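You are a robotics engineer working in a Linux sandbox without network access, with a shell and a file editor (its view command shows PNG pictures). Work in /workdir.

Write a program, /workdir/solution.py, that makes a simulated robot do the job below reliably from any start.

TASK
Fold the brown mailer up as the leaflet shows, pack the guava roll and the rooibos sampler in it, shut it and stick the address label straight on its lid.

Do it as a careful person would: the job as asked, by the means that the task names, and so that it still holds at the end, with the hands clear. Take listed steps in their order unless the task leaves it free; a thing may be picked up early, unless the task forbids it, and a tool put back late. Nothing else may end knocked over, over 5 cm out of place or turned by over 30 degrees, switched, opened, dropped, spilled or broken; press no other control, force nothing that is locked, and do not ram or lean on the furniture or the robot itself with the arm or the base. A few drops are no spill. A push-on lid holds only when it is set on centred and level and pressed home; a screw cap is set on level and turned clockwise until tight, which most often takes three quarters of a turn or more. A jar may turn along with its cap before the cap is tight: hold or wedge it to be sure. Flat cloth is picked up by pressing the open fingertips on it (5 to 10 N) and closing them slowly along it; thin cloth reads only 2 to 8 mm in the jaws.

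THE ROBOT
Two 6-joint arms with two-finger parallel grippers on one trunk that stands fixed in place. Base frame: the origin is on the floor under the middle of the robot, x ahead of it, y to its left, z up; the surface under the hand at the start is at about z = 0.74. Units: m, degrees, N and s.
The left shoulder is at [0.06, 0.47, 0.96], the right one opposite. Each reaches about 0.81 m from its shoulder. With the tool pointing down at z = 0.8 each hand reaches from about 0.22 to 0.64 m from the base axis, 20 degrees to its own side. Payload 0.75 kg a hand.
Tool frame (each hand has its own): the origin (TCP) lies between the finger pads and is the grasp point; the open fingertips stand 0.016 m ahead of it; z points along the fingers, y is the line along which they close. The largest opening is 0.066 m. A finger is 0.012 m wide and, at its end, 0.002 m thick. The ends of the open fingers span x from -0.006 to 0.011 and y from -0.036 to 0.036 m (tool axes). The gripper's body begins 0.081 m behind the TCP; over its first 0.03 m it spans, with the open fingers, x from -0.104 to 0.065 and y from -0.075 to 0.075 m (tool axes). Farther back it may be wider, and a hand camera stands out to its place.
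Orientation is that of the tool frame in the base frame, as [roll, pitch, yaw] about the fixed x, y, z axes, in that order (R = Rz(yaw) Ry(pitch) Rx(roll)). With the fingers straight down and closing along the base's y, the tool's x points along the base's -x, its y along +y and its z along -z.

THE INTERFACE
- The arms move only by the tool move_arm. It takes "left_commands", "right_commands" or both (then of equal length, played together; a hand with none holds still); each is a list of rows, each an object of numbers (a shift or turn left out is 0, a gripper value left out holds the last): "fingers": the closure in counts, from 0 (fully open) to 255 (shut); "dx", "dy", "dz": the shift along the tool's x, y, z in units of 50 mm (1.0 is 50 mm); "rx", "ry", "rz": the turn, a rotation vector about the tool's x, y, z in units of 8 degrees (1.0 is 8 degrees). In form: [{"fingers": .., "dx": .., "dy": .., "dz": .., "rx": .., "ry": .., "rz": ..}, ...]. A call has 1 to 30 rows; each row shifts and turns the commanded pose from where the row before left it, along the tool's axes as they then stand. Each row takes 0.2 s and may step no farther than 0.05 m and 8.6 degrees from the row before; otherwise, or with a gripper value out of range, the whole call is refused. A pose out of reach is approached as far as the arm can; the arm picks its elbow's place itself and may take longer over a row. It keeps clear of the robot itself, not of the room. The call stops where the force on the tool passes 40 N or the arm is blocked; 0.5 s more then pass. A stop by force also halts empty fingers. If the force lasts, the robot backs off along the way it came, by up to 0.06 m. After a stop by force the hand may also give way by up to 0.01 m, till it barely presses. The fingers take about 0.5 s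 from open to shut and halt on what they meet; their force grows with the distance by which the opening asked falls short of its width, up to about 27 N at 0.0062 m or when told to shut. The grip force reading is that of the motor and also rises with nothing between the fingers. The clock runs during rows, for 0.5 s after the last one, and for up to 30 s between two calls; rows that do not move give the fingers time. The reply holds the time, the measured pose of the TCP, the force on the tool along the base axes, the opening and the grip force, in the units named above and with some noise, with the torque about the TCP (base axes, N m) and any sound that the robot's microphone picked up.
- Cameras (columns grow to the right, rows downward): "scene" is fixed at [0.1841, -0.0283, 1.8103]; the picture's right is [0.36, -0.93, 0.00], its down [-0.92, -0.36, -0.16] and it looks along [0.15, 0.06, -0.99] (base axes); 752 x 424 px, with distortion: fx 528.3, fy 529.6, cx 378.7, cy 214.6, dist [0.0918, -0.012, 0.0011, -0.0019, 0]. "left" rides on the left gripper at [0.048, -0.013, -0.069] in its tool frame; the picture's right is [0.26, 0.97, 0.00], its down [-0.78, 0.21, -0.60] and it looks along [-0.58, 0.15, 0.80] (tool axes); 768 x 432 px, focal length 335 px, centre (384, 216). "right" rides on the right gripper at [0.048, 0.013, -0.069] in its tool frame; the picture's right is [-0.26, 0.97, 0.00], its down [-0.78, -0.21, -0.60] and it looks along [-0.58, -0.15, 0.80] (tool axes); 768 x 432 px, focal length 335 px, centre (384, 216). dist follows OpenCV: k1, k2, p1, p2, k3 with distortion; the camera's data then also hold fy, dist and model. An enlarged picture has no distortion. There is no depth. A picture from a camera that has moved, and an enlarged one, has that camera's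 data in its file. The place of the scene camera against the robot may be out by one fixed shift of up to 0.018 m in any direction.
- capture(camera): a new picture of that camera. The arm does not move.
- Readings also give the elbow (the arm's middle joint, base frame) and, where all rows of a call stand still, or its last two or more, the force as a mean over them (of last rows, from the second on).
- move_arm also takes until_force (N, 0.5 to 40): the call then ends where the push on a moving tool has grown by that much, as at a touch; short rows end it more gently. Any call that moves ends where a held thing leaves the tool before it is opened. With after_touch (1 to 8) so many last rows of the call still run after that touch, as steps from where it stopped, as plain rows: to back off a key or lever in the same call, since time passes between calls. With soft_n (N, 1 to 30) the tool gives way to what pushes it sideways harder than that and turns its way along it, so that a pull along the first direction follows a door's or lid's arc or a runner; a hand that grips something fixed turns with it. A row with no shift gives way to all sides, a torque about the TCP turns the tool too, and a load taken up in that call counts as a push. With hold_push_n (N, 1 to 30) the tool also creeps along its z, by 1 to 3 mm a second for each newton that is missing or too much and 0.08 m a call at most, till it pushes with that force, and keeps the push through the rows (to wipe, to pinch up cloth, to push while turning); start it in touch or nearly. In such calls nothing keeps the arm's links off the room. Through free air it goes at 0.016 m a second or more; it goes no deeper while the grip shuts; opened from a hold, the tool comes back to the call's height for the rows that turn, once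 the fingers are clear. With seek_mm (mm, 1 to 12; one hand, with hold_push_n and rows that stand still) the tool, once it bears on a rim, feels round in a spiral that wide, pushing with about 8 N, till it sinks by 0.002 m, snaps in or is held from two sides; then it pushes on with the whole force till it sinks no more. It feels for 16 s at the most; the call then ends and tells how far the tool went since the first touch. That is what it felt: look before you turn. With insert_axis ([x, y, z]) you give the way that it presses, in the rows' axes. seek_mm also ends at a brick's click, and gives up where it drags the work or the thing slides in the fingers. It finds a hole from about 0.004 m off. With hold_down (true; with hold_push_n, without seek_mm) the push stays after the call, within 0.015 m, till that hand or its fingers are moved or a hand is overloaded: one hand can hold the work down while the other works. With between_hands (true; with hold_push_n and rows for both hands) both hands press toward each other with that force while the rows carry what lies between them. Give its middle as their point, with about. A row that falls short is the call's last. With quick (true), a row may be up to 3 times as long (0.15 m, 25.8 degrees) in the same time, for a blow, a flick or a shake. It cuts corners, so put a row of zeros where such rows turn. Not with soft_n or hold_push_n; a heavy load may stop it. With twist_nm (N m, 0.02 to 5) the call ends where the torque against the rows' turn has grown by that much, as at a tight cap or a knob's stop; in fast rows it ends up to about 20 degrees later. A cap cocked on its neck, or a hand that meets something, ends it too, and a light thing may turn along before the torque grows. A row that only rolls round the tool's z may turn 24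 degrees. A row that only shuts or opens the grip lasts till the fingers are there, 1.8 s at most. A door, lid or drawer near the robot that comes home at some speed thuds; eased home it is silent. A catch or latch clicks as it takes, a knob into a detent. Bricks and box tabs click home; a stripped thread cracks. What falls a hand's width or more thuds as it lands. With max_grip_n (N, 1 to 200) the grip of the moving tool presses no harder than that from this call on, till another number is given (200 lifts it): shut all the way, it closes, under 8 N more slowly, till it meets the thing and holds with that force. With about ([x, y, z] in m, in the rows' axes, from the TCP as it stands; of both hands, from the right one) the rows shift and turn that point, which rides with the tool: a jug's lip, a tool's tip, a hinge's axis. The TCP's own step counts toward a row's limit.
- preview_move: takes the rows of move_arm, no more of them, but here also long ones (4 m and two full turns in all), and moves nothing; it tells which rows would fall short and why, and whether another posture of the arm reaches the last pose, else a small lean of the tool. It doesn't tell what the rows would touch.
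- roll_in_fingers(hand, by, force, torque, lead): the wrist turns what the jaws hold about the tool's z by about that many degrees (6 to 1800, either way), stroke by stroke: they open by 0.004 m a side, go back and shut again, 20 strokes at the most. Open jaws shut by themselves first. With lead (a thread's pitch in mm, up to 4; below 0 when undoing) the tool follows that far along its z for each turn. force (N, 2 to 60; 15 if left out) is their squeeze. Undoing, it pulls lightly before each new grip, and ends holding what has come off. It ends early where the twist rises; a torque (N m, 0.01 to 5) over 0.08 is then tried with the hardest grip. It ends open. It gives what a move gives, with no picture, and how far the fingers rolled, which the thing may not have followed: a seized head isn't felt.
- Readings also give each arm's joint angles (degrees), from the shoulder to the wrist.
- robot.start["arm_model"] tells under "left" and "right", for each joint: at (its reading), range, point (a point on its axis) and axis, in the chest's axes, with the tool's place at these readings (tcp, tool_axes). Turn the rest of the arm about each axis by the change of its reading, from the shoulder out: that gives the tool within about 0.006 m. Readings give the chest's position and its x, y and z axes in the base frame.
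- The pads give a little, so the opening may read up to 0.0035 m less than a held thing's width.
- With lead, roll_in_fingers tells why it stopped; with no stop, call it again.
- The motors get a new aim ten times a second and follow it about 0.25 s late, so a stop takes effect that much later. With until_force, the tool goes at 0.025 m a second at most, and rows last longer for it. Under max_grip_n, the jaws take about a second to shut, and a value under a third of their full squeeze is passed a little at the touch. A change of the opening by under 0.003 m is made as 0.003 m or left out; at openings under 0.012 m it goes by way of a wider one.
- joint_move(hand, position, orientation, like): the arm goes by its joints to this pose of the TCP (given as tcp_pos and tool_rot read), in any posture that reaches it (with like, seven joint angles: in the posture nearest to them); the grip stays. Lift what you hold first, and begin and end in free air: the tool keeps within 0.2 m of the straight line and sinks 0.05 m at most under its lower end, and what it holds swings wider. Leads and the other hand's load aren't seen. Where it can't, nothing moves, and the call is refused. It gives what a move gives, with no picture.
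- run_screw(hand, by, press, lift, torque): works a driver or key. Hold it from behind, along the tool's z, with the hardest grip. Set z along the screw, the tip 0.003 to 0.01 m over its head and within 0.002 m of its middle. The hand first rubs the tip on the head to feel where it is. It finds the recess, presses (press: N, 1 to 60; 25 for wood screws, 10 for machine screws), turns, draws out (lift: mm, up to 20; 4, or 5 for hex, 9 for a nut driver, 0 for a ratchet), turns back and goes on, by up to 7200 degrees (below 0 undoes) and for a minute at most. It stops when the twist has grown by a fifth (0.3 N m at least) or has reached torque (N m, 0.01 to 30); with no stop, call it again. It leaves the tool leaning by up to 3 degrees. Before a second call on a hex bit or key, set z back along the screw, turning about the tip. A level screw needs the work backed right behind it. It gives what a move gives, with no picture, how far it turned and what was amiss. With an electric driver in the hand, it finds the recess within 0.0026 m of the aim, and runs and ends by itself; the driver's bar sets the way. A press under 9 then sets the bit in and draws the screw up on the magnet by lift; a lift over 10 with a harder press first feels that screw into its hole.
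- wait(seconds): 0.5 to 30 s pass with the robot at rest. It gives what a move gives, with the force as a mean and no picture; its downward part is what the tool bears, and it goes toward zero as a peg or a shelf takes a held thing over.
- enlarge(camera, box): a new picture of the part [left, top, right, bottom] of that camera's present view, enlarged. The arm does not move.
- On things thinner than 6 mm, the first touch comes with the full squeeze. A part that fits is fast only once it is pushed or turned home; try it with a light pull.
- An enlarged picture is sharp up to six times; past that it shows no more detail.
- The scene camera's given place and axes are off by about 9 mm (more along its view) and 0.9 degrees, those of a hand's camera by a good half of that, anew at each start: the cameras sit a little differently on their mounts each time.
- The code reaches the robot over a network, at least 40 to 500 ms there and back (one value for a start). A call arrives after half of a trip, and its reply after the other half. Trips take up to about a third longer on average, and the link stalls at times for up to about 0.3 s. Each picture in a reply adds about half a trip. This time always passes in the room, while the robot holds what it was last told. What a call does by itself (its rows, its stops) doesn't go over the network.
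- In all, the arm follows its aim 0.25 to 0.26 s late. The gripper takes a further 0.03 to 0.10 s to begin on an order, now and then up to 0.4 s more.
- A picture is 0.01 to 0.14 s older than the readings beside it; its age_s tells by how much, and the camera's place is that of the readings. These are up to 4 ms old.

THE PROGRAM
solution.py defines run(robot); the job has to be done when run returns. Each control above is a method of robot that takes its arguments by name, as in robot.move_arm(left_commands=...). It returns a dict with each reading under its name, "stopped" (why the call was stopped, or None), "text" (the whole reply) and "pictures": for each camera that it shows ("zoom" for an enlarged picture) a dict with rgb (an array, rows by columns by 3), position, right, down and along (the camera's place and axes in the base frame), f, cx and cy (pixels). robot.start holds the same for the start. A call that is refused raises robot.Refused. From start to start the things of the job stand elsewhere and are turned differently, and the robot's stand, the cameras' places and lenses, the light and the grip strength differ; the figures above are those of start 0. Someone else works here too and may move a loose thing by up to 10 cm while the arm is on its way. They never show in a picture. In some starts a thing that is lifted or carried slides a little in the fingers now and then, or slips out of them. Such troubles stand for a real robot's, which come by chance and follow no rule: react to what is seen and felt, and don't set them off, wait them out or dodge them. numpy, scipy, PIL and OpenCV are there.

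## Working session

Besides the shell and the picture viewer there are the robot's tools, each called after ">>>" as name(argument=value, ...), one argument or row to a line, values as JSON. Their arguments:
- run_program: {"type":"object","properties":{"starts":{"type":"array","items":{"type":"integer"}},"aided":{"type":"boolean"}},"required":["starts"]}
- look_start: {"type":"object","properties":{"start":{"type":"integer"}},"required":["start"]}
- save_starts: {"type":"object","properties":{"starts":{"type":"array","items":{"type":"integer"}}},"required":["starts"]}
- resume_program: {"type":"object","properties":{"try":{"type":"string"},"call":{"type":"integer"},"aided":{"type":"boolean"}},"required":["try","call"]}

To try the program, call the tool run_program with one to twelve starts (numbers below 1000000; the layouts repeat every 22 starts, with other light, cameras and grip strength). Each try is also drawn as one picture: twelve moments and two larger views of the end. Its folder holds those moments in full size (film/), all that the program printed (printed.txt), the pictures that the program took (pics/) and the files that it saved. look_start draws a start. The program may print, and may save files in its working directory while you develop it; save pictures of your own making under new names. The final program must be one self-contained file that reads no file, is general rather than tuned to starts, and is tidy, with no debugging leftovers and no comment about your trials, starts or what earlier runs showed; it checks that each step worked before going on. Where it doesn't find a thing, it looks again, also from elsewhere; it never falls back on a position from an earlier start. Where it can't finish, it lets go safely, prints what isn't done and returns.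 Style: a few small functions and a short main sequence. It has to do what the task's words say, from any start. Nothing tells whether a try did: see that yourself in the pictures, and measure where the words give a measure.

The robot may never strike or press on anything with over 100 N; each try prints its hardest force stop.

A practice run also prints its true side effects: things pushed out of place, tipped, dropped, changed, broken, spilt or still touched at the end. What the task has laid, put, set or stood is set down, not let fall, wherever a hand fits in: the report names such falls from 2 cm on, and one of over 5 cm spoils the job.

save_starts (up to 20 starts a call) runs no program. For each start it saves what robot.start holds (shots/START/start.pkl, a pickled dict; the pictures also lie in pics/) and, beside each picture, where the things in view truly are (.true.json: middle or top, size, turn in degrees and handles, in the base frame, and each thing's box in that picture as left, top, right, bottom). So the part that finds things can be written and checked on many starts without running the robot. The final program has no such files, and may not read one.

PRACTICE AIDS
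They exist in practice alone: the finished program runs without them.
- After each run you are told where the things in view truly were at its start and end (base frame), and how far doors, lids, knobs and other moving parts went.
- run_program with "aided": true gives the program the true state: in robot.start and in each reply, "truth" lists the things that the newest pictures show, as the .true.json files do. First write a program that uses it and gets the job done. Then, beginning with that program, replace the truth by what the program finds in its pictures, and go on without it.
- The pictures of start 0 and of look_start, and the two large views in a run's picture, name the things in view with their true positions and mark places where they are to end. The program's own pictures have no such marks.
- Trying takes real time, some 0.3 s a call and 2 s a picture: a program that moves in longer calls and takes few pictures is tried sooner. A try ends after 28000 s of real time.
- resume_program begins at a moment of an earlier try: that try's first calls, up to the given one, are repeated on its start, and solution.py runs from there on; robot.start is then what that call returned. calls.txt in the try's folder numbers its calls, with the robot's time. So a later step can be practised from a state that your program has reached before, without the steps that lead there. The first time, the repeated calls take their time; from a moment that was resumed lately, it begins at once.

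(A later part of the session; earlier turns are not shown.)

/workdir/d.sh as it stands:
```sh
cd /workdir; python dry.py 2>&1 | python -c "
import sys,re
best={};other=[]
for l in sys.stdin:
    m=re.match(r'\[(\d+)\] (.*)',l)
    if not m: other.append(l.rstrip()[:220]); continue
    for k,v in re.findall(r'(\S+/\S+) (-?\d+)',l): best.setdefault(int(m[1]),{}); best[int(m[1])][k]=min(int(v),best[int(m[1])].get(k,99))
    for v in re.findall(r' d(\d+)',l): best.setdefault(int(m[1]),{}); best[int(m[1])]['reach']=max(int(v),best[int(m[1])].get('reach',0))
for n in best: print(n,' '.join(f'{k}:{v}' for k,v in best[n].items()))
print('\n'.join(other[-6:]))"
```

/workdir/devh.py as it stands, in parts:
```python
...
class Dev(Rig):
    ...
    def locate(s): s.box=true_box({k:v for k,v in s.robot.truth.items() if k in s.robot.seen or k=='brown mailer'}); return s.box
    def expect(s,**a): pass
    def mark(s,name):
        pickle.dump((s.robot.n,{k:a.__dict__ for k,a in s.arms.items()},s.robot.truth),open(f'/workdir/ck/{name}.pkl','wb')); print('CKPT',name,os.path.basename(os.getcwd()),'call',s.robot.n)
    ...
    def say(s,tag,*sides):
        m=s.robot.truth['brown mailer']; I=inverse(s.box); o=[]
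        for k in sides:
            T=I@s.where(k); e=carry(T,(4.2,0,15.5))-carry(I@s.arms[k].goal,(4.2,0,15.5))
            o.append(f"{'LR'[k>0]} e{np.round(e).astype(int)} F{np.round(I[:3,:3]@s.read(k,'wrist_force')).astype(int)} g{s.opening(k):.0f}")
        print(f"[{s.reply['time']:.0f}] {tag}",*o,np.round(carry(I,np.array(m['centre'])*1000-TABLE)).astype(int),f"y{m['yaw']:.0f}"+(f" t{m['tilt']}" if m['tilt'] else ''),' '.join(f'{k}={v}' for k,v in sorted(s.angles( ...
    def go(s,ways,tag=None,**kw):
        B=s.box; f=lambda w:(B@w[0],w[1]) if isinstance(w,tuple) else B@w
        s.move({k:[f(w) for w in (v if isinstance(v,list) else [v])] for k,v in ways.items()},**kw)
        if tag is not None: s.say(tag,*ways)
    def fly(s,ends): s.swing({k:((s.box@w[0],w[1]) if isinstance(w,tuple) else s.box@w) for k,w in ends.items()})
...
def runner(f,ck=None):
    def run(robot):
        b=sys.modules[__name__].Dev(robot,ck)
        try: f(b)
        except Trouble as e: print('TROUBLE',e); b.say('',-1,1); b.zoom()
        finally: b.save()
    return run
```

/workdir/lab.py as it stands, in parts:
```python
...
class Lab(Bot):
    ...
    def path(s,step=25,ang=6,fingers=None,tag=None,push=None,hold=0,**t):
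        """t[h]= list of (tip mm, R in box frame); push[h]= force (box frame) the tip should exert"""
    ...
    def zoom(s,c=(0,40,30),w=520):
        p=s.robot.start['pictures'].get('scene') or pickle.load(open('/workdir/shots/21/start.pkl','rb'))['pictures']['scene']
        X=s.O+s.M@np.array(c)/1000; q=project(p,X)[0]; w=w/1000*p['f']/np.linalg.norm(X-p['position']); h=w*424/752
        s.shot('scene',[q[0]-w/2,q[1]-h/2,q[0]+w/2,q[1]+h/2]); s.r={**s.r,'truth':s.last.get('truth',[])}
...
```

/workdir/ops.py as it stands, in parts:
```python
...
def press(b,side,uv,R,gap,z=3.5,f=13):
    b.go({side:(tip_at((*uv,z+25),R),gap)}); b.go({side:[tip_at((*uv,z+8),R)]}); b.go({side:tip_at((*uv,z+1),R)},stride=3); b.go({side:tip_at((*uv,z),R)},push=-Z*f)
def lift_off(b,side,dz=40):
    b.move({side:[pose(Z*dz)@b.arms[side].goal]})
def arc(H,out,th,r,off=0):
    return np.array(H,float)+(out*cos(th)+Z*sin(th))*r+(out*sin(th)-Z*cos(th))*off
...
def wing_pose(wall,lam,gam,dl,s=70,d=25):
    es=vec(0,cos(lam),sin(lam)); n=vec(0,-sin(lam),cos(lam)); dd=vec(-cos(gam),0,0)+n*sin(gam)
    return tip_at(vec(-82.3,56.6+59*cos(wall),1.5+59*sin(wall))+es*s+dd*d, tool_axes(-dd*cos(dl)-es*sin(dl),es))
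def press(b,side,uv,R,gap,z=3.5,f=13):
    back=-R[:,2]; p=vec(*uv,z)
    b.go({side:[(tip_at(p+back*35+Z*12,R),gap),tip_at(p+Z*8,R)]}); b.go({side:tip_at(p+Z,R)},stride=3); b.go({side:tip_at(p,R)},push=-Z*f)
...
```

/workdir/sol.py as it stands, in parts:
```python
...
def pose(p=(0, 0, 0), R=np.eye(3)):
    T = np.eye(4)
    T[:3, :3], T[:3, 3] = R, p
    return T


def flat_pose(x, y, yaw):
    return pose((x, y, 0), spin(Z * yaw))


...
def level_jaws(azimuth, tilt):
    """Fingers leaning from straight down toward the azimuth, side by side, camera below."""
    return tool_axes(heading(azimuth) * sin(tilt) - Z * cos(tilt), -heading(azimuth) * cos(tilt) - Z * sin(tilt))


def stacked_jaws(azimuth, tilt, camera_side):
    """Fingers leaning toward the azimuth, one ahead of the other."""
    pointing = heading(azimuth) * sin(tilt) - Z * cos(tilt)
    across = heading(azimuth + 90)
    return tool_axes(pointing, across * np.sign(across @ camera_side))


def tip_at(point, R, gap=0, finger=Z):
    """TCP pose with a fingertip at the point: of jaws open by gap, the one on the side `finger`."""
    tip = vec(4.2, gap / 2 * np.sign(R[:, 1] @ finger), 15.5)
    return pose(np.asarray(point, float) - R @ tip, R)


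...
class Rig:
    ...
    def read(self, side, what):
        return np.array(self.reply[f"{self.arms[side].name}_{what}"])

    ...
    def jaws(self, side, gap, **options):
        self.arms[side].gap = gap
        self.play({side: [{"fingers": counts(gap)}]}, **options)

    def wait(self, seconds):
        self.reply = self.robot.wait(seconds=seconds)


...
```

```bash
cd /workdir; cat dev.py model.py; ls v start0/pics runs/038_start21
```

```text
import numpy as np, pickle, time, cv2
from scipy.spatial.transform import Rotation as Rot
DOWN=np.diag([-1.,1,-1])
def rot(axis,deg): 
    a=np.array(axis,float); return Rot.from_rotvec(a/np.linalg.norm(a)*np.radians(deg)).as_matrix()
def pose(r,h):
    return np.array(r[h+'_tcp_pos']), Rot.from_euler('xyz',r[h+'_tool_rot'],degrees=True).as_matrix()
def rows(p0,R0,p1,R1,n):
    rv=Rot.from_matrix(R0.T@R1).as_rotvec()
    out=[];R=R0
    for i in range(n):
        d=R.T@(p1-p0)/n/0.05; w=np.degrees(rv)/n/8
        out.append(dict(dx=d[0],dy=d[1],dz=d[2],rx=w[0],ry=w[1],rz=w[2]))
        R=R@Rot.from_rotvec(rv/n).as_matrix()
    return out
def nrows(p0,R0,p1,R1,step,ang):
    return int(max(1,np.ceil(np.linalg.norm(p1-p0)/step),np.ceil(np.degrees(Rot.from_matrix(R0.T@R1).magnitude())/ang)))
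class Bot:
    def __init__(s,robot):
        s.robot=robot; s.r=robot.start; s.cmd={h:pose(s.r,h) for h in('left','right')}; s.shots=[]
    def go(s,step=0.04,ang=8,fingers=None,**t):
        kw={k:t.pop(k) for k in list(t) if k not in('left','right')}
        n=max(nrows(*s.cmd[h],np.array(t[h][0]),t[h][1],step,ang) for h in t)
        R={h:rows(*s.cmd[h],np.array(t[h][0]),t[h][1],n) for h in t}
        if fingers is not None:
            for h in R: R[h][0]['fingers']=fingers
        for k in range(0,n,30):
            s.r=s.robot.move_arm(**{h+'_commands':R[h][k:k+30] for h in R},**kw)
            if s.r['stopped']: print('STOP',s.r['stopped']); break
        for h in t: s.cmd[h]=(np.array(t[h][0],float),t[h][1])
        return s.r
    def shot(s,cam,box=None,tag=''):
        r=s.robot.capture(camera=cam) if box is None else s.robot.enlarge(camera=cam,box=[int(b) for b in box])
        p=r['pictures'][cam if box is None else 'zoom']
        s.shots.append(dict(cam=cam,box=box,tag=tag,pic=p,r={k:v for k,v in s.r.items() if k not in('pictures','text')},truth=r.get('truth')))
        s.last=r
        return p
    def save(s): pickle.dump(s.shots,open('shots.pkl','wb'))
def project(p,X):
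    d=np.atleast_2d(X)-p['position']; x=d@p['right']/(d@p['along']); y=d@p['down']/(d@p['along'])
    if 'dist' in p:
        k1,k2,p1,p2,k3=p['dist']; r2=x*x+y*y; f=1+k1*r2+k2*r2**2+k3*r2**3
        x,y=x*f+2*p1*x*y+p2*(r2+2*x*x),y*f+p1*(r2+2*y*y)+2*p2*x*y
    return np.stack([p['cx']+p['f']*x,p['cy']+p.get('fy',p['f'])*y],-1)
def rect(p,O,a,b,ar,br,res):
    A,B=np.meshgrid(np.arange(ar[0],ar[1],res),np.arange(br[1],br[0],-res))
    X=O+A[...,None]*a+B[...,None]*b
    uv=project(p,X.reshape(-1,3)).reshape(*A.shape,2).astype(np.float32)
    return cv2.remap(p['rgb'],uv[...,0],uv[...,1],cv2.INTER_LINEAR)
def thing(tr,n):
    tr=tr['things'] if isinstance(tr,dict) else tr
    for t in tr:
        if t['name']==n: return t
import numpy as np, cv2
from scipy.spatial.transform import Rotation as Rot
from scipy.ndimage import map_coordinates
from dev import project, rot
def mirror(h): return h+[(-a,b) for a,b in h[::-1]]
HALF=[(0,-105.5),(6,-107),(10,-111),(11,-115.8),(91,-115.8),(91,-113.5),(120,-112),(143,-98),(143,-64),(139,-60.3),(100,-60.3),(100,-58.2),(153.7,-58.2),(153.7,-54.2),(217.3,-51.3),(217.3,-40),(220.3,-38.5),(220.3,-21),(217.3,-19.5),
 (217.3,19.5),(220.3,21),(220.3,38.5),(217.3,40),(217.3,51.3),(153.7,54.2),(153.7,58.2),(100,58.2),(100,60.3),(139,60.3),(143,64),(143,98),(120,112),(91,113.5),(91,116),(84,117),(94,120),(103,126),(113,135.5),(122.5,148.5),(132.3,165),(132.3,201.5),(83.3,218.8),(83.3,225.5),(77.5,225.5),(77.5,256.5),(75.8,264.8),(71.1,271.9),(64,276.6),(55.5,278.3),(0,278.3)]
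OUT=np.array(mirror(HALF))/1000
SLOTS=[np.array([(su*84.4,sv*18),(su*84.4,sv*41.8),(su*89.2,sv*41.8),(su*89.2,sv*18)][::su*sv])/1000 for su in(1,-1) for sv in(1,-1)]
def samples(poly,step):
    P=[];N=[]
    for a,b in zip(poly,np.roll(poly,-1,0)):
        L=np.linalg.norm(b-a)
        if L<0.004: continue
        n=max(1,int(L/step)); t=(b-a)/L
        for k in range(n): P.append(a+(b-a)*(k+.5)/n); N.append([t[1],-t[0]])
    return np.array(P),np.array(N)
def brownness(rgb):
    f=cv2.GaussianBlur(rgb.astype(np.float32),(0,0),0.7)
    return (f[...,0]-f[...,2])/(f.sum(-1)+30), f.sum(-1)/3
def moved(p,x,pivot):
    R=Rot.from_rotvec(x[3:]).as_matrix(); q=dict(p)
    q['position']=pivot+R@(p['position']-pivot)+x[:3]
    for k in('right','down','along'): q[k]=R@p[k]
    return q
def fit_cam(p,c,yaw,ranges=(30,20,12,8,5,3,3),draw=None):
    """camera pose from flat blank at c (top surface centre)"""
    B,V=brownness(p['rgb'])
    P,N=samples(OUT,0.005); k=~((abs(P[:,1])>0.057)&(abs(P[:,1])<0.0612)&(abs(P[:,0])<0.14)); P,N=P[k],N[k]
    n0=len(P)
    for s in SLOTS:
        a,b=samples(s,0.004); P=np.vstack([P,a]); N=np.vstack([N,b])
    M=rot([0,0,1],yaw); X0=c+P@M[:,:2].T; N3=N@M[:,:2].T
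    p=dict(p)
    for rg in ranges:
        X=X0.copy(); X[:,2]-=0.003*(np.sum((p['position']-X)*N3,1)>0)
        q=project(p,X); n=project(p,X+N3*0.001)-q; t=project(p,X+np.cross([0,0,1],N3)*0.001)-q
        t/=np.linalg.norm(t,axis=1)[:,None]; n-=t*np.sum(n*t,1)[:,None]; n/=np.linalg.norm(n,axis=1)[:,None]
        s=np.arange(-rg,rg+.1,0.5); S=q[:,None]+s[None,:,None]*n[:,None]
        b=map_coordinates(B,[S[...,1]-.5,S[...,0]-.5],order=1,cval=np.nan); v=map_coordinates(V,[S[...,1]-.5,S[...,0]-.5],order=1,cval=0)
        g=b[:,:-4]-b[:,4:]; g=np.where((np.minimum(v[:,:-4],v[:,4:])>60)&(b[:,4:]<0.04)&(b[:,:-4]>0.04),g,0); g=np.nan_to_num(g)
        j=g.argmax(1); ok=(g.max(1)>0.05)&((X-p['position'])@p['along']>0.03)
        if rg>6: ok[n0:]=False
        w=np.where(abs(np.arange(g.shape[1])-j[:,None])<=3,np.maximum(g,0)**2,0); off=(w*s[2:-2]).sum(1)/(w.sum(1)+1e-12)
        tgt=q+off[:,None]*n
        for it in range(3):
            q=project(p,X); r=np.sum((tgt-q)*n,1)[ok]
            J=np.stack([np.sum((project(moved(p,e*1e-5,p['position']),X)-q)*n,1)[ok]/1e-5 for e in np.eye(6)],1)
            W=1/(1+(r/(rg/4))**2)
            x=np.linalg.solve(J.T@(J*W[:,None])+np.diag([1e4]*3+[1e3]*3),J.T@(W*r))
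            p=moved(p,x,p['position'])
    if draw is not None:
        im=p['rgb'][...,::-1].copy()
        for a,o in zip(project(p,X),ok): cv2.circle(im,(int(a[0]),int(a[1])),1,(0,255,0) if o else (0,0,255),-1)
        draw.append(im)
    return p,ok.sum(),np.median(abs(r))
def cam_R(p): return np.stack([p['right'],p['down'],p['along']],1)
# kinematics
SH={'left':np.array([0.06,0.47,0.96]),'right':np.array([0.06,-0.47,0.96])}
L1=np.hypot(0.3,0.05955); L2=0.3; L3=0.1997
def ik(h,p,R):
    w=p-R[:,2]*L3-SH[h]; az=np.arctan2(w[1],w[0]); r=np.hypot(w[0],w[1]); d=np.linalg.norm(w)
    if d>L1+L2: return None
    el=np.arctan2(w[2],r); a1=el+np.arccos((L1*L1+d*d-L2*L2)/(2*L1*d)); a2=el-np.arccos((L2*L2+d*d-L1*L1)/(2*L2*d))
    e=np.array([np.cos(az),np.sin(az),0]); f=e*np.cos(a2)+[0,0,np.sin(a2)]; side=np.array([-e[1],e[0],0]); up=np.cross(f,side)
    z=R[:,2]; q5=np.arccos(np.clip(z@f,-1,1)); q4=np.arctan2(z@side,-z@up)
    ax=np.cross(f,z); ax/=np.linalg.norm(ax); q6=np.arctan2(np.cross(ax,R[:,1])@z,ax@R[:,1])
    return np.degrees([az,np.pi/2-a1-np.arctan2(0.05955,0.3),np.pi/2-np.arctan2(0.05955,0.3)*0-(np.pi/2-(a1-a2))+np.arctan2(0.05955,0.3),q4,q5,q6]),d
runs/038_start21:
calls.txt
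film.png
printed.txt
shots.pkl
solution.py

start0/pics:
000_left.json
000_left.png
000_right.json
000_right.png
000_scene.json
000_scene.png

v:
a.png
b.png
hand.png
hand.py
last.png
m0.png
m1.png
m2.png
o1.py
s_back.py
```

>>> resume_program(
  try="033_start21",
  call=24,
  aided=true,
)

```text
start 21: the program ran to its end; ended at 122 s after 41 calls; force stops 0; side effects: none; picture: runs/039_start21/film.png
truly, at the start (base frame, m): brown mailer middle [0.325, -0.013, 0.741], turned -91.0 degrees; guava roll middle [0.374, 0.287, 0.748], turned 177.0 degrees; brown mailer inside top [0.329, -0.013, 0.743], turned -91.0 degrees; rooibos sampler middle [0.407, 0.42, 0.749], turned 110.0 degrees; address label middle [0.282, -0.319, 0.815], turned -119.0 degrees; brown mailer right outer wall middle [0.322, -0.136, 0.741], turned to -0.0 degrees (shut 90.0, open 0.0); brown mailer back wall middle [0.411, -0.015, 0.741], turned to -0.0 degrees (shut 90.0, open 0.0); brown mailer right back ear middle [0.407, -0.13, 0.741], turned to 0.0 degrees (shut 90.0, open 0.0); brown mailer right wall top middle [0.322, -0.169, 0.741], turned to 0.0 degrees (shut 90.0, open 0.0); brown mailer front wall middle [0.239, -0.011, 0.741], turned to 0.0 degrees (shut 90.0, open 0.0); brown mailer right front ear middle [0.238, -0.126, 0.741], turned to -0.0 degrees (shut 90.0, open 0.0); brown mailer right inner wall middle [0.321, -0.201, 0.741], turned to 0.0 degrees (shut 90.0, open 0.0); brown mailer right lid wing middle [0.494, -0.12, 0.741], turned to 0.0 degrees (shut 90.0, open 0.0); brown mailer lid middle [0.496, -0.017, 0.741], turned to -0.0 degrees (shut 90.0, open 0.0); brown mailer left outer wall middle [0.328, 0.11, 0.741], turned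 to -0.0 degrees (shut 90.0, open 0.0); brown mailer left back ear middle [0.412, 0.1, 0.741], turned to 0.0 degrees (shut 90.0, open 0.0)
truly, at the end (base frame, m): brown mailer middle [0.328, -0.024, 0.741], turned -92.0 degrees; guava roll middle [0.374, 0.287, 0.748], turned 177.0 degrees; brown mailer inside top [0.332, -0.025, 0.743], turned -92.0 degrees; rooibos sampler middle [0.407, 0.42, 0.749], turned 110.0 degrees; address label middle [0.282, -0.319, 0.815], turned -119.0 degrees; brown mailer left lid wing middle [0.399, 0.077, 0.856], turned to 3.5 degrees (shut 90.0, open 0.0); brown mailer left back ear middle [0.394, 0.088, 0.769], turned to -7.2 degrees (shut 90.0, open 0.0); brown mailer right lid wing middle [0.394, -0.13, 0.856], turned to 0.1 degrees (shut 90.0, open 0.0); brown mailer left inner wall middle [0.334, 0.164, 0.742], turned to -0.0 degrees (shut 90.0, open 0.0); brown mailer left wall top middle [0.333, 0.131, 0.742], turned to -0.1 degrees (shut 90.0, open 0.0); brown mailer right inner wall middle [0.323, -0.212, 0.743], turned to 0.0 degrees (shut 90.0, open 0.0); label feeder middle [0.319, -0.34, 0.777], turned -119.0 degrees; brown mailer left outer wall middle [0.332, 0.099, 0.742], turned to 0.2 degrees (shut 90.0, open 0.0); brown mailer right back ear middle [0.388, -0.141, 0.769], turned to -7.2 degrees (shut 90.0, open 0.0); brown mailer right wall top middle [0.324, -0.18, 0.742], turned to -0.1 degrees (shut 90.0, open 0.0); brown mailer right outer wall middle [0.325, -0.147, 0.742], turned to 0.7 degrees (shut 90.0, open 0.0)
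truly, parts that move: brown mailer right outer wall turns from 90 (shut) to 0 (open) degrees: -0 at the start, -0 to 3.2 on the way, 0.7 at the end; brown mailer back wall turns from 90 (shut) to 0 (open) degrees: -0 at the start, -0 to 144.4 on the way, 144.4 at the end; brown mailer right back ear turns from 90 (shut) to 0 (open) degrees: 0 at the start, -18.7 to 1.1 on the way, -7.2 at the end; brown mailer right wall top turns from 90 (shut) to 0 (open) degrees: 0 at the start, -0.1 to 1.1 on the way, -0.1 at the end; brown mailer front wall turns from 90 (shut) to 0 (open) degrees: 0 at the start, 0 to 47 on the way, 21.4 at the end; brown mailer right front ear turns from 90 (shut) to 0 (open) degrees: -0 at the start, -0.1 to 1 on the way, 1 at the end; brown mailer right inner wall turns from 90 (shut) to 0 (open) degrees: 0 at the start, 0 to 1 on the way, 0 at the end; brown mailer right lid wing turns from 90 (shut) to 0 (open) degrees: 0 at the start, 0 to 0.1 on the way, 0.1 at the end
[56] held R e[ 3 -1  0] F[17 -6 23] g0 [0 0 2] y-93 LLidG=37
[58] swing 8 L e[-2 -1 -7] F[  5  15 -12] g2 [0 0 7] y-93 t5 LLidG=31 fW=5 lid@=6
[59] swing 18 L e[-1  0 -4] F[-1 -5  3] g2 [ 1 -1 16] y-94 t15 LLidG=17 bW=4 fW=15 lid@=17
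[60] swing 30 L e[-2  0 -4] F[  7  16 -10] g2 [ 0 -5 27] y-94 t27 LLidG=7 LoW=3 RoW=3 bW=6 fW=26 lid@=31
[62] swing 45 L e[-4  1 -4] F[ 5 15 -8] g2 [  1 -13  40] y-94 t42 LoW=3 RoW=3 bW=5 fW=42 lid@=46
[63] swing 50 L e[-4  2 -4] F[ 1 16 -9] g2 [  0 -17  43] y-94 t47 LoW=3 RoW=3 bW=5 fW=47 lid@=51
[66] wait [  0 -17  43] y-94 t47 LoW=3 RoW=3 bW=5 fW=47 lid@=51
[68] back L e[-2 -2  2] F[ -4 -11   6] g2 [ 0 -2 22] y-94 t22 LLidG=11 LoW=3 RoW=3 fW=22 lid@=23
[71] flat L e[-1 -2  1] F[ -5 -15   8] g2 [11  8  2] y-91 t1 LLidG=28 Lid=5 bW=3 fW=21 lid@=9
CKPT preset 039_start21 call 46
[84] 30 25 15 L e[-3  1 -2] F[ 5 15 -9] g2 [ 1 -1 11] y-90 t5 LLidG=11 Lid=11 RoW=3 bW=12 fW=21 lid@=23
[86] 60 56 0 L e[-3  3  0] F[ 6 16 -9] g2 [ 0 -5  9] y-89 t4 Lid=12 RoW=3 bW=44 fW=21 lid@=56
[88] 90 86 -4 L e[-4  4  2] F[ 0 12 -7] g2 [ 0 -6  5] y-89 t2 LLidG=-4 Lid=8 bW=77 fW=21 lid@=86
[89] 120 116 -8 L e[-5  6  4] F[-6  8 -3] g2 [ 0 -5  2] y-89 t1 LLidG=-8 Lid=9 bW=108 fW=21 lid@=116
[90] 140 134 -8 L e[-4  4  3] F[-11   1  10] g2 [ 1 -2  2] y-90 LLidG=-8 bW=132 fW=21 lid@=135
[92] 152 144 -8 L e[-4  7  6] F[-8  4 12] g2 [ 2 -1  1] y-90 LLidG=-5 LbE=-3 RbE=-3 bW=138 fW=21 lid@=147
[100] over R e[-2 -2  4] F[-3  1  4] g0 [ 4 -2  1] y-90 LLidG=-6 LbE=-9 Lid=6 RbE=-9 bW=141 fW=21 lid@=146
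[102] press 145 R e[-1  1  2] F[-1  2  4] g0 [ 4 -2  1] y-90 LLidG=-6 LbE=-9 Lid=6 RbE=-9 bW=141 fW=21 lid@=146
[103] press 153 R e[-1  5  6] F[-4  6  8] g0 [ 4 -2  1] y-90 LLidG=-6 LbE=-12 Lid=3 RbE=-12 bW=143 fW=21 lid@=146
[104] press 160 R e[-1  7 10] F[ 0  6 10] g0 [ 4 -2  1] y-90 LLidG=-6 LbE=-16 RbE=-16 bW=144 fW=21 lid@=146
[113] wait L e[-2  3  3] F[-2  2  6] g2 R e[-1  7 10] F[-1  5  9] g0 [ 4 -2  1] y-90 LLidG=-7 LbE=-19 RbE=-19 bW=144 fW=21 lid@=145
[116] off R e[-1  1  2] F[-6  9 -4] g0 [ 4 -3  1] y-90 LLidG=-6 LbE=-18 bW=144 fW=21 lid@=146
[118] back L e[ 0 -2  0] F[ -4 -11   5] g2 [ 3 -6  4] y-92 t1 LLidG=-3 LbE=-7 RbE=-7 bW=85 lid@=86
[121] out L e[ 1 -3 -2] F[ 3 10 -9] g25 [ 3 -6  1] y-92 LLidG=4 LbE=-7 RbE=-7 bW=84 lid@=84
[121] end [ 3 -6  1] y-92 LLidG=4 LbE=-7 RbE=-7 bW=84 lid@=84
CKPT backwall 039_start21 call 65
```

View /workdir/v/last.png

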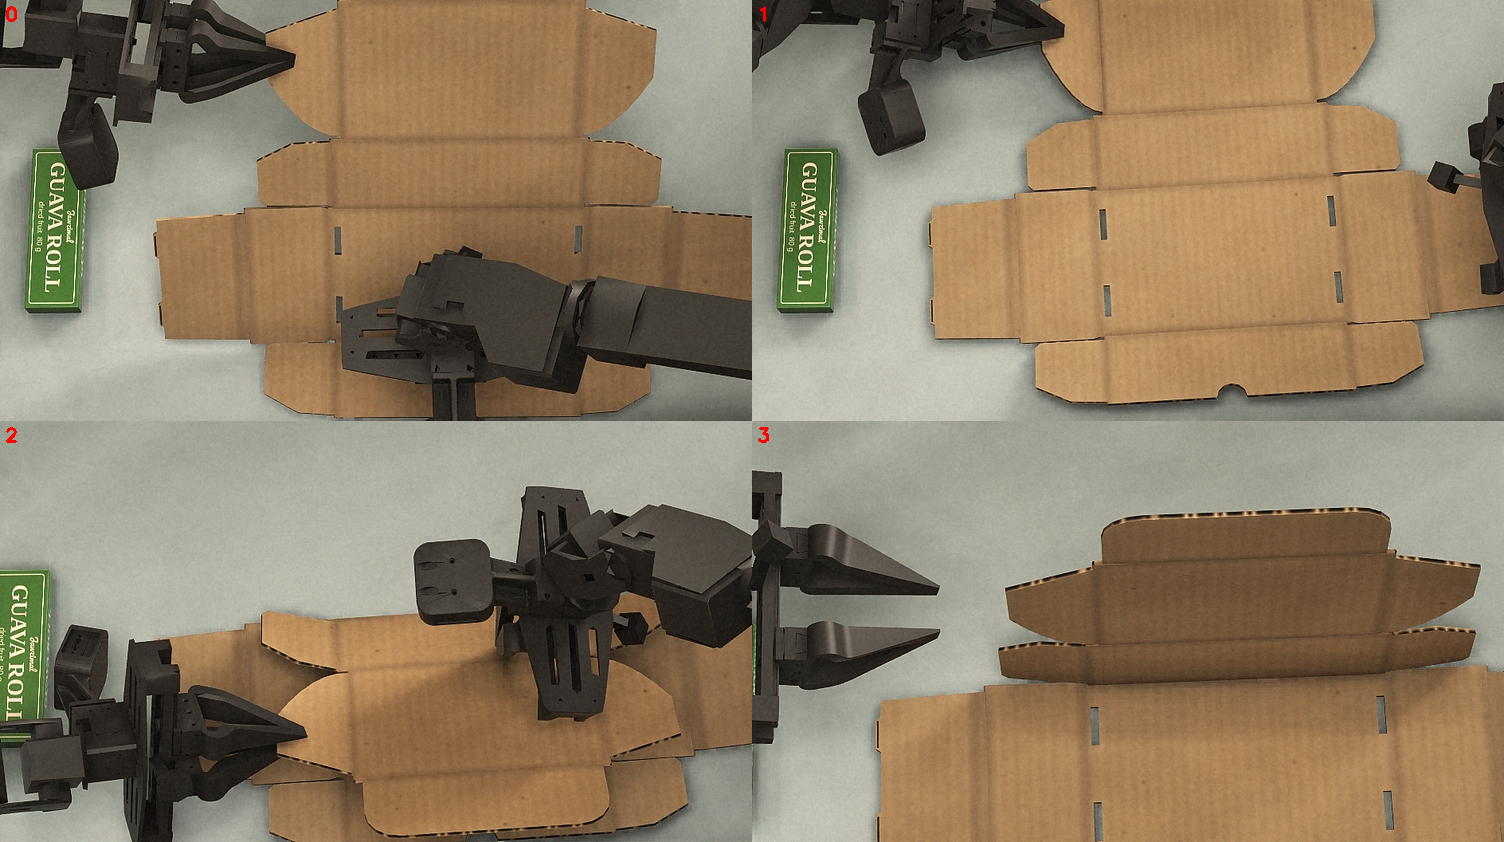

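```bash
cd /workdir
cat > solution.py <<'E'
import sys; sys.path.insert(0,'/workdir')
from ops import *
CK='preset'
def main(b):
    b.locate()
    b.go({-1:[wing_pose(*a) for a in((30,25,15,10),(60,56,0,14),(90,86,-4,14),(120,116,-8,14),(140,134,-8,14),(154,146,-8,14))]},tag='over',stride=15)
    b.wait(25); b.say('wait')
    b.go({-1:[wing_pose(w,l,-4,14) for w,l in((140,134),(120,116),(105,102),(88,87))]},tag='back')
    lift_off(b,1,90); b.box=flat_pose(420,0,-90)
    b.go({-1:wing_pose(86,86,0,14)},tag='carried',stride=15,rest=2)
    b.jaws(-1,25); b.go({-1:wing_pose(86,86,0,14,d=85)},tag='out',rest=3); b.locate()
    b.expect(wallb=84,wallf=21)
    RH=level_jaws(10,42); R=stacked_jaws(100,42,-X); P=lambda t,r,dz=0:tip_at(arc(vec(-45,-56.6,1.5+dz),-Y,t,r,1.5),R,OPEN,-Y)
    Q=lambda t,r,g:(tip_at(arc(vec(-45,-56.6,1.5),-Y,t,r,1.5),R,g,-Y),g)
    b.fly({-1:(tip_at((-130,0,70),RH),0),1:P(10,72,70)})
    press(b,-1,(-72,10),RH,0,3,20); b.locate(); b.mark('front0'); b.expect(wallf=0)
    b.go({1:[P(8,74)]}); b.go({1:P(8,50)},stride=6,tag='under'); b.zoom((0,-30,20),480)
    for t,r,g in((25,47,66),(45,46,66),(70,46,66),(100,46,30),(125,46,0),(140,46,0),(150,46,0)): b.go({1:Q(t,r,g)},stride=6,tag=f'{t}')
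    b.zoom((0,-30,20),480); b.wait(25); b.say('wait')
    b.go({1:[Q(125,48,0),Q(100,52,0),Q(75,56,0),Q(70,90,0)]},stride=12,rest=3,tag='off'); b.mark('walls'); b.zoom((0,-30,20),480)
run=runner(main,CK)
E
sh d.sh
```

```text
6 L.rail/plate:25 L.d405/guava:15
9 R.f-/feeder:11
  File "/workdir/dry.py", line 41, in flush
    d=max(int(x.split('d')[1].split()[0]) for x in t if x[1]==':')
  File "/workdir/dry.py", line 41, in <genexpr>
    d=max(int(x.split('d')[1].split()[0]) for x in t if x[1]==':')
              ~~~~~~~~~~~~^^^
IndexError: list index out of range
```

```bash
cd /workdir && python - <<'E'
s=open('dry.py').read()
s=s.replace("d=max(int(x.split('d')[1].split()[0]) for x in t if x[1]==':')","d=max([int(x.split(' d')[1].split()[0]) if '!!' not in x else 999 for x in t if x[1]==':'])")
open('dry.py','w').write(s)
E
sh d.sh; ALL=1 python dry.py | grep -E '^\[(15|16|17|18)' | awk 'NR%3==0' | cut -c1-150
```

```text
6 L.rail/plate:25 L.d405/guava:15
9 R.f-/feeder:11
15 reach:999
16 reach:999 L.rail/wingL:1
17 R.f-/plate:20 R.rail/plate:0 R.body/plate:21
18 R.rail/plate:16 reach:999
FAIL step 2 of 5 [-43.3 -67.3  72.2] a pose is past a joint's stop of the right arm
[  71.8   47.4   74.5  -51.8   48.6 -175.8]
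['File "/workdir/solution.py", line 18, in main\n    for t,r,g in((25,47,66),(45,46,66),(70,46,66),(100,46,30),(125,46,0),(140,46,0),(150,46,0)): b.go({1:Q(t,r,g)},stride=6,tag=f\'{t}\')', 'File "/workdir/dry.py", line 3
[15] | L: d404 q[ 76  42 -71], R: d477 q[-37  53 -98]
[16] | L: d416 q[  75   29 -110], R: !!a pose is past a joint's stop of the right arm
[16] | L: d435 q[  79   28 -113], R: !!a pose is past a joint's stop of the right arm, L.rail/wingL 2
[16] | L: d435 q[  81   28 -114], R: !!a pose is past a joint's stop of the right arm, L.rail/wingL 5
[17] | L: d435 q[  81   28 -114], R: d504 q[ -55   49 -167], L.rail/wingL 5, R.f-/plate 20, R.rail/plate 0, R.body/plate 21
[17] | L: d435 q[  81   28 -114], R: d508 q[ -55   48 -169], L.rail/wingL 5, R.rail/plate 9
[18] | L: d435 q[  81   28 -114], R: d511 q[ -54   48 -171], L.rail/wingL 5, R.rail/plate 18
[18] | L: d435 q[  81   28 -114], R: !!a pose is past a joint's stop of the right arm, L.rail/wingL 5
```

```bash
cd /workdir && sed -i 's/stacked_jaws(100,42,-X)/stacked_jaws(110,40,X)/; s/level_jaws(10,42)/level_jaws(14,42)/; s/(-72,10)/(-72,6)/; s/flat_pose(420,0,-90)/flat_pose(430,0,-90)/; s/P(10,72,70)/P(10,66,70)/; s/P(8,74)/P(8,68)/' solution.py && sh d.sh
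```

```text
6 L.rail/plate:25 L.d405/guava:15
9 R.f-/feeder:11
16 L.rail/wingL:6
17 R.rail/plate:8 L.rail/R.f-:17 R.d405/plate:20
18 L.rail/R.f-:18 L.f-/R.f-:23 L.d405/R.rail:12
20 L.d405/R.rail:21
```

>>> resume_program(
  try="039_start21",
  call=46,
  aided=true,
)

```text
start 21: the program ran to its end; ended at 147 s after 22 calls; force stops 0; side effects: parcel is still touched; parcel front is still touched; parcel left front ear is still touched; picture: runs/040_start21/film.png
truly, at the start (base frame, m): brown mailer middle [0.325, -0.013, 0.741], turned -91.0 degrees; guava roll middle [0.374, 0.287, 0.748], turned 177.0 degrees; brown mailer inside top [0.329, -0.013, 0.743], turned -91.0 degrees; rooibos sampler middle [0.407, 0.42, 0.749], turned 110.0 degrees; address label middle [0.282, -0.319, 0.815], turned -119.0 degrees; brown mailer right outer wall middle [0.322, -0.136, 0.741], turned to -0.0 degrees (shut 90.0, open 0.0); brown mailer back wall middle [0.411, -0.015, 0.741], turned to -0.0 degrees (shut 90.0, open 0.0); brown mailer right back ear middle [0.407, -0.13, 0.741], turned to 0.0 degrees (shut 90.0, open 0.0); brown mailer right wall top middle [0.322, -0.169, 0.741], turned to 0.0 degrees (shut 90.0, open 0.0); brown mailer front wall middle [0.239, -0.011, 0.741], turned to 0.0 degrees (shut 90.0, open 0.0); brown mailer right front ear middle [0.238, -0.126, 0.741], turned to -0.0 degrees (shut 90.0, open 0.0); brown mailer right inner wall middle [0.321, -0.201, 0.741], turned to 0.0 degrees (shut 90.0, open 0.0); brown mailer right lid wing middle [0.494, -0.12, 0.741], turned to 0.0 degrees (shut 90.0, open 0.0); brown mailer lid middle [0.496, -0.017, 0.741], turned to -0.0 degrees (shut 90.0, open 0.0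); brown mailer left outer wall middle [0.328, 0.11, 0.741], turned to -0.0 degrees (shut 90.0, open 0.0); brown mailer left back ear middle [0.412, 0.1, 0.741], turned to 0.0 degrees (shut 90.0, open 0.0)
truly, at the end (base frame, m): brown mailer middle [0.416, 0.005, 0.741], turned -99.0 degrees; guava roll middle [0.374, 0.287, 0.748], turned 177.0 degrees; brown mailer inside top [0.42, 0.004, 0.743], turned -99.0 degrees; rooibos sampler middle [0.407, 0.42, 0.749], turned 110.0 degrees; address label middle [0.282, -0.319, 0.815], turned -119.0 degrees; brown mailer left outer wall middle [0.436, 0.126, 0.742], turned to 0.0 degrees (shut 90.0, open 0.0); brown mailer left front ear middle [0.389, 0.124, 0.769], turned to -20.4 degrees (shut 90.0, open 0.0); brown mailer front wall middle [0.378, 0.011, 0.764], turned to 128.4 degrees (shut 90.0, open 0.0); brown mailer left back ear middle [0.494, 0.108, 0.769], turned to -1.0 degrees (shut 90.0, open 0.0); brown mailer left wall top middle [0.441, 0.159, 0.742], turned to 0.3 degrees (shut 90.0, open 0.0); brown mailer back wall middle [0.476, -0.005, 0.771], turned to 82.1 degrees (shut 90.0, open 0.0); brown mailer left inner wall middle [0.446, 0.19, 0.742], turned to 0.2 degrees (shut 90.0, open 0.0); brown mailer left lid wing middle [0.501, 0.096, 0.856], turned to 8.7 degrees (shut 90.0, open 0.0); brown mailer lid middle [0.487, -0.007, 0.854], turned to -0.3 degrees (shut 90.0, open 0.0); brown mailer right front ear middle [0.359, -0.102, 0.763], turned to 0.6 degrees (shut 90.0, open 0.0); brown mailer right outer wall middle [0.396, -0.117, 0.742], turned to 0.0 degrees (shut 90.0, open 0.0)
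truly, parts that move: brown mailer right outer wall turns from 90 (shut) to 0 (open) degrees: -0 at the start, -0 to 3.2 on the way, 0 at the end; brown mailer back wall turns from 90 (shut) to 0 (open) degrees: -0 at the start, -0 to 84.4 on the way, 82.1 at the end; brown mailer right back ear turns from 90 (shut) to 0 (open) degrees: 0 at the start, -13.5 to 0.1 on the way, -1 at the end; brown mailer right wall top turns from 90 (shut) to 0 (open) degrees: 0 at the start, -0.1 to 0.1 on the way, 0.1 at the end; brown mailer front wall turns from 90 (shut) to 0 (open) degrees: 0 at the start, 0 to 128.5 on the way, 128.4 at the end; brown mailer right front ear turns from 90 (shut) to 0 (open) degrees: -0 at the start, -0.1 to 1.4 on the way, 0.6 at the end; brown mailer right inner wall turns from 90 (shut) to 0 (open) degrees: 0 at the start, 0 to 0.3 on the way, 0.3 at the end; brown mailer right lid wing turns from 90 (shut) to 0 (open) degrees: 0 at the start, 0 to 0.1 on the way, 0.1 at the end
[88] over L e[-3  9  7] F[-15   1  14] g2 [3 0 2] y-90 LLidG=-4 LbE=-3 RbE=-4 bW=139 fW=21 lid@=149
[114] wait [3 0 2] y-90 LLidG=-6 LbE=-14 RbE=-14 bW=142 fW=21 lid@=149
[117] back L e[-2 -1 -2] F[ -5 -11   6] g2 [3 0 3] y-90 t1 LLidG=-4 bW=89 fW=21 lid@=87
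[121] carried L e[ 0 -2 -2] F[ -4 -14   5] g2 [ -6 -15   3] y-99 t1 LLidG=9 bW=84 lid@=85
[123] out L e[-1 -4 -3] F[ 3 14 -8] g25 [ -6 -15   2] y-99 LLidG=9 bW=83 fW=21 lid@=82
CKPT front0 040_start21 call 58
[137] under R e[-1  1  4] F[16 -3  4] g66 [0 0 1] y-99 LLidG=9 bW=82 fW=21 lid@=82
[139] 25 R e[-1 -3  0] F[-2  1 -9] g66 [0 0 1] y-99 LLidG=9 bW=82 fW=30 lid@=82
[140] 45 R e[ 0 -5 -3] F[-1 -1 -9] g66 [0 0 1] y-99 LLidG=9 bW=82 fW=41 lid@=82
[141] 70 R e[ -1 -11  -4] F[ 2 -5 -9] g66 [0 0 1] y-99 LLidG=9 bW=82 fW=57 lid@=82
[143] 100 R e[ -4 -11  -1] F[-9 -4  4] g31 [0 0 1] y-99 LLidG=9 bW=82 fW=87 lid@=82
[144] 125 R e[ -6 -10  12] F[-1 -7 12] g11 [0 1 1] y-99 LLidG=9 bW=82 fW=105 lid@=82
TROUBLE stopped in row 3 (right hand): the held thing left the tool; the commanded pose is now the measured one
[146]  L e[1 0 4] F[-2 -3  4] g0 R e[0 0 0] F[ 1 -1  1] g0 [0 1 1] y-99 LLidG=9 LfE=-21 bW=82 fW=128 lid@=82
```

View /workdir/v/last.png

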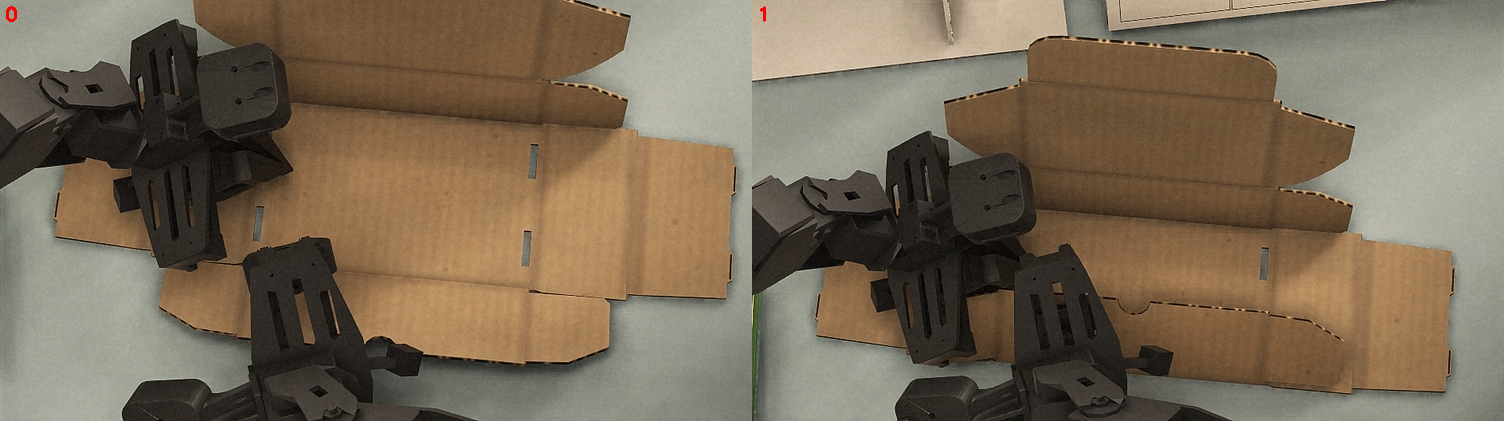

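```bash
cd /workdir && cat > solution.py <<'E'
import sys; sys.path.insert(0,'/workdir')
from ops import *
CK='preset'
def main(b):
    b.locate()
    b.go({-1:[wing_pose(*a) for a in((30,25,15,10),(60,56,0,14),(90,86,-4,14),(120,116,-8,14),(140,134,-8,14),(152,144,-8,14))]},tag='over',stride=15)
    b.wait(30); b.say('wait')
    b.go({-1:[wing_pose(w,l,-4,14) for w,l in((140,134),(120,116),(105,102),(88,87))]},tag='back')
    lift_off(b,1,110); W=wing_pose(86,86,0,14); b.go({-1:pose(Z*18)@W}); b.box=flat_pose(430,0,-90)
    b.go({-1:pose(Z*18)@W},tag='carried',stride=20); b.go({-1:W},stride=6,rest=2)
    b.jaws(-1,25); b.go({-1:wing_pose(86,86,0,14,d=85)},tag='out',rest=3); b.locate()
    b.expect(wallb=84,wallf=21)
    RH=level_jaws(0,45); R=stacked_jaws(110,40,X); P=lambda t,r,dz=0:tip_at(arc(vec(-60,-56.6,1.5+dz),-Y,t,r,1.5),R,OPEN,-Y)
    b.fly({-1:(tip_at((-160,10,70),RH),0),1:P(10,66,70)})
    press(b,-1,(-104,18),RH,0,3,20); b.locate(); b.mark('front0'); b.expect(wallf=0)
    b.go({1:[P(8,68)]}); b.go({1:P(8,50)},stride=6,tag='under')
    for t,r in((30,47),(60,47),(90,47),(120,47),(140,47),(158,47)): b.go({1:P(t,r)},stride=8,tag=f'{t}')
    b.zoom((0,-30,20),480); b.wait(30); b.say('wait')
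    b.go({1:[P(125,48),P(100,52),P(75,56),P(70,90)]},stride=12,rest=3,tag='off'); b.mark('walls'); b.zoom((0,-30,20),480)
run=runner(main,CK)
E
sh d.sh
```

```text
6 L.rail/plate:26 L.d405/guava:17
9 R.f-/feeder:10
16 R.rail/plate:8 R.d405/plate:20
17 L.d405/R.f-:18 L.d405/R.rail:11
19 L.d405/R.rail:14 L.d405/R.f-:30
```

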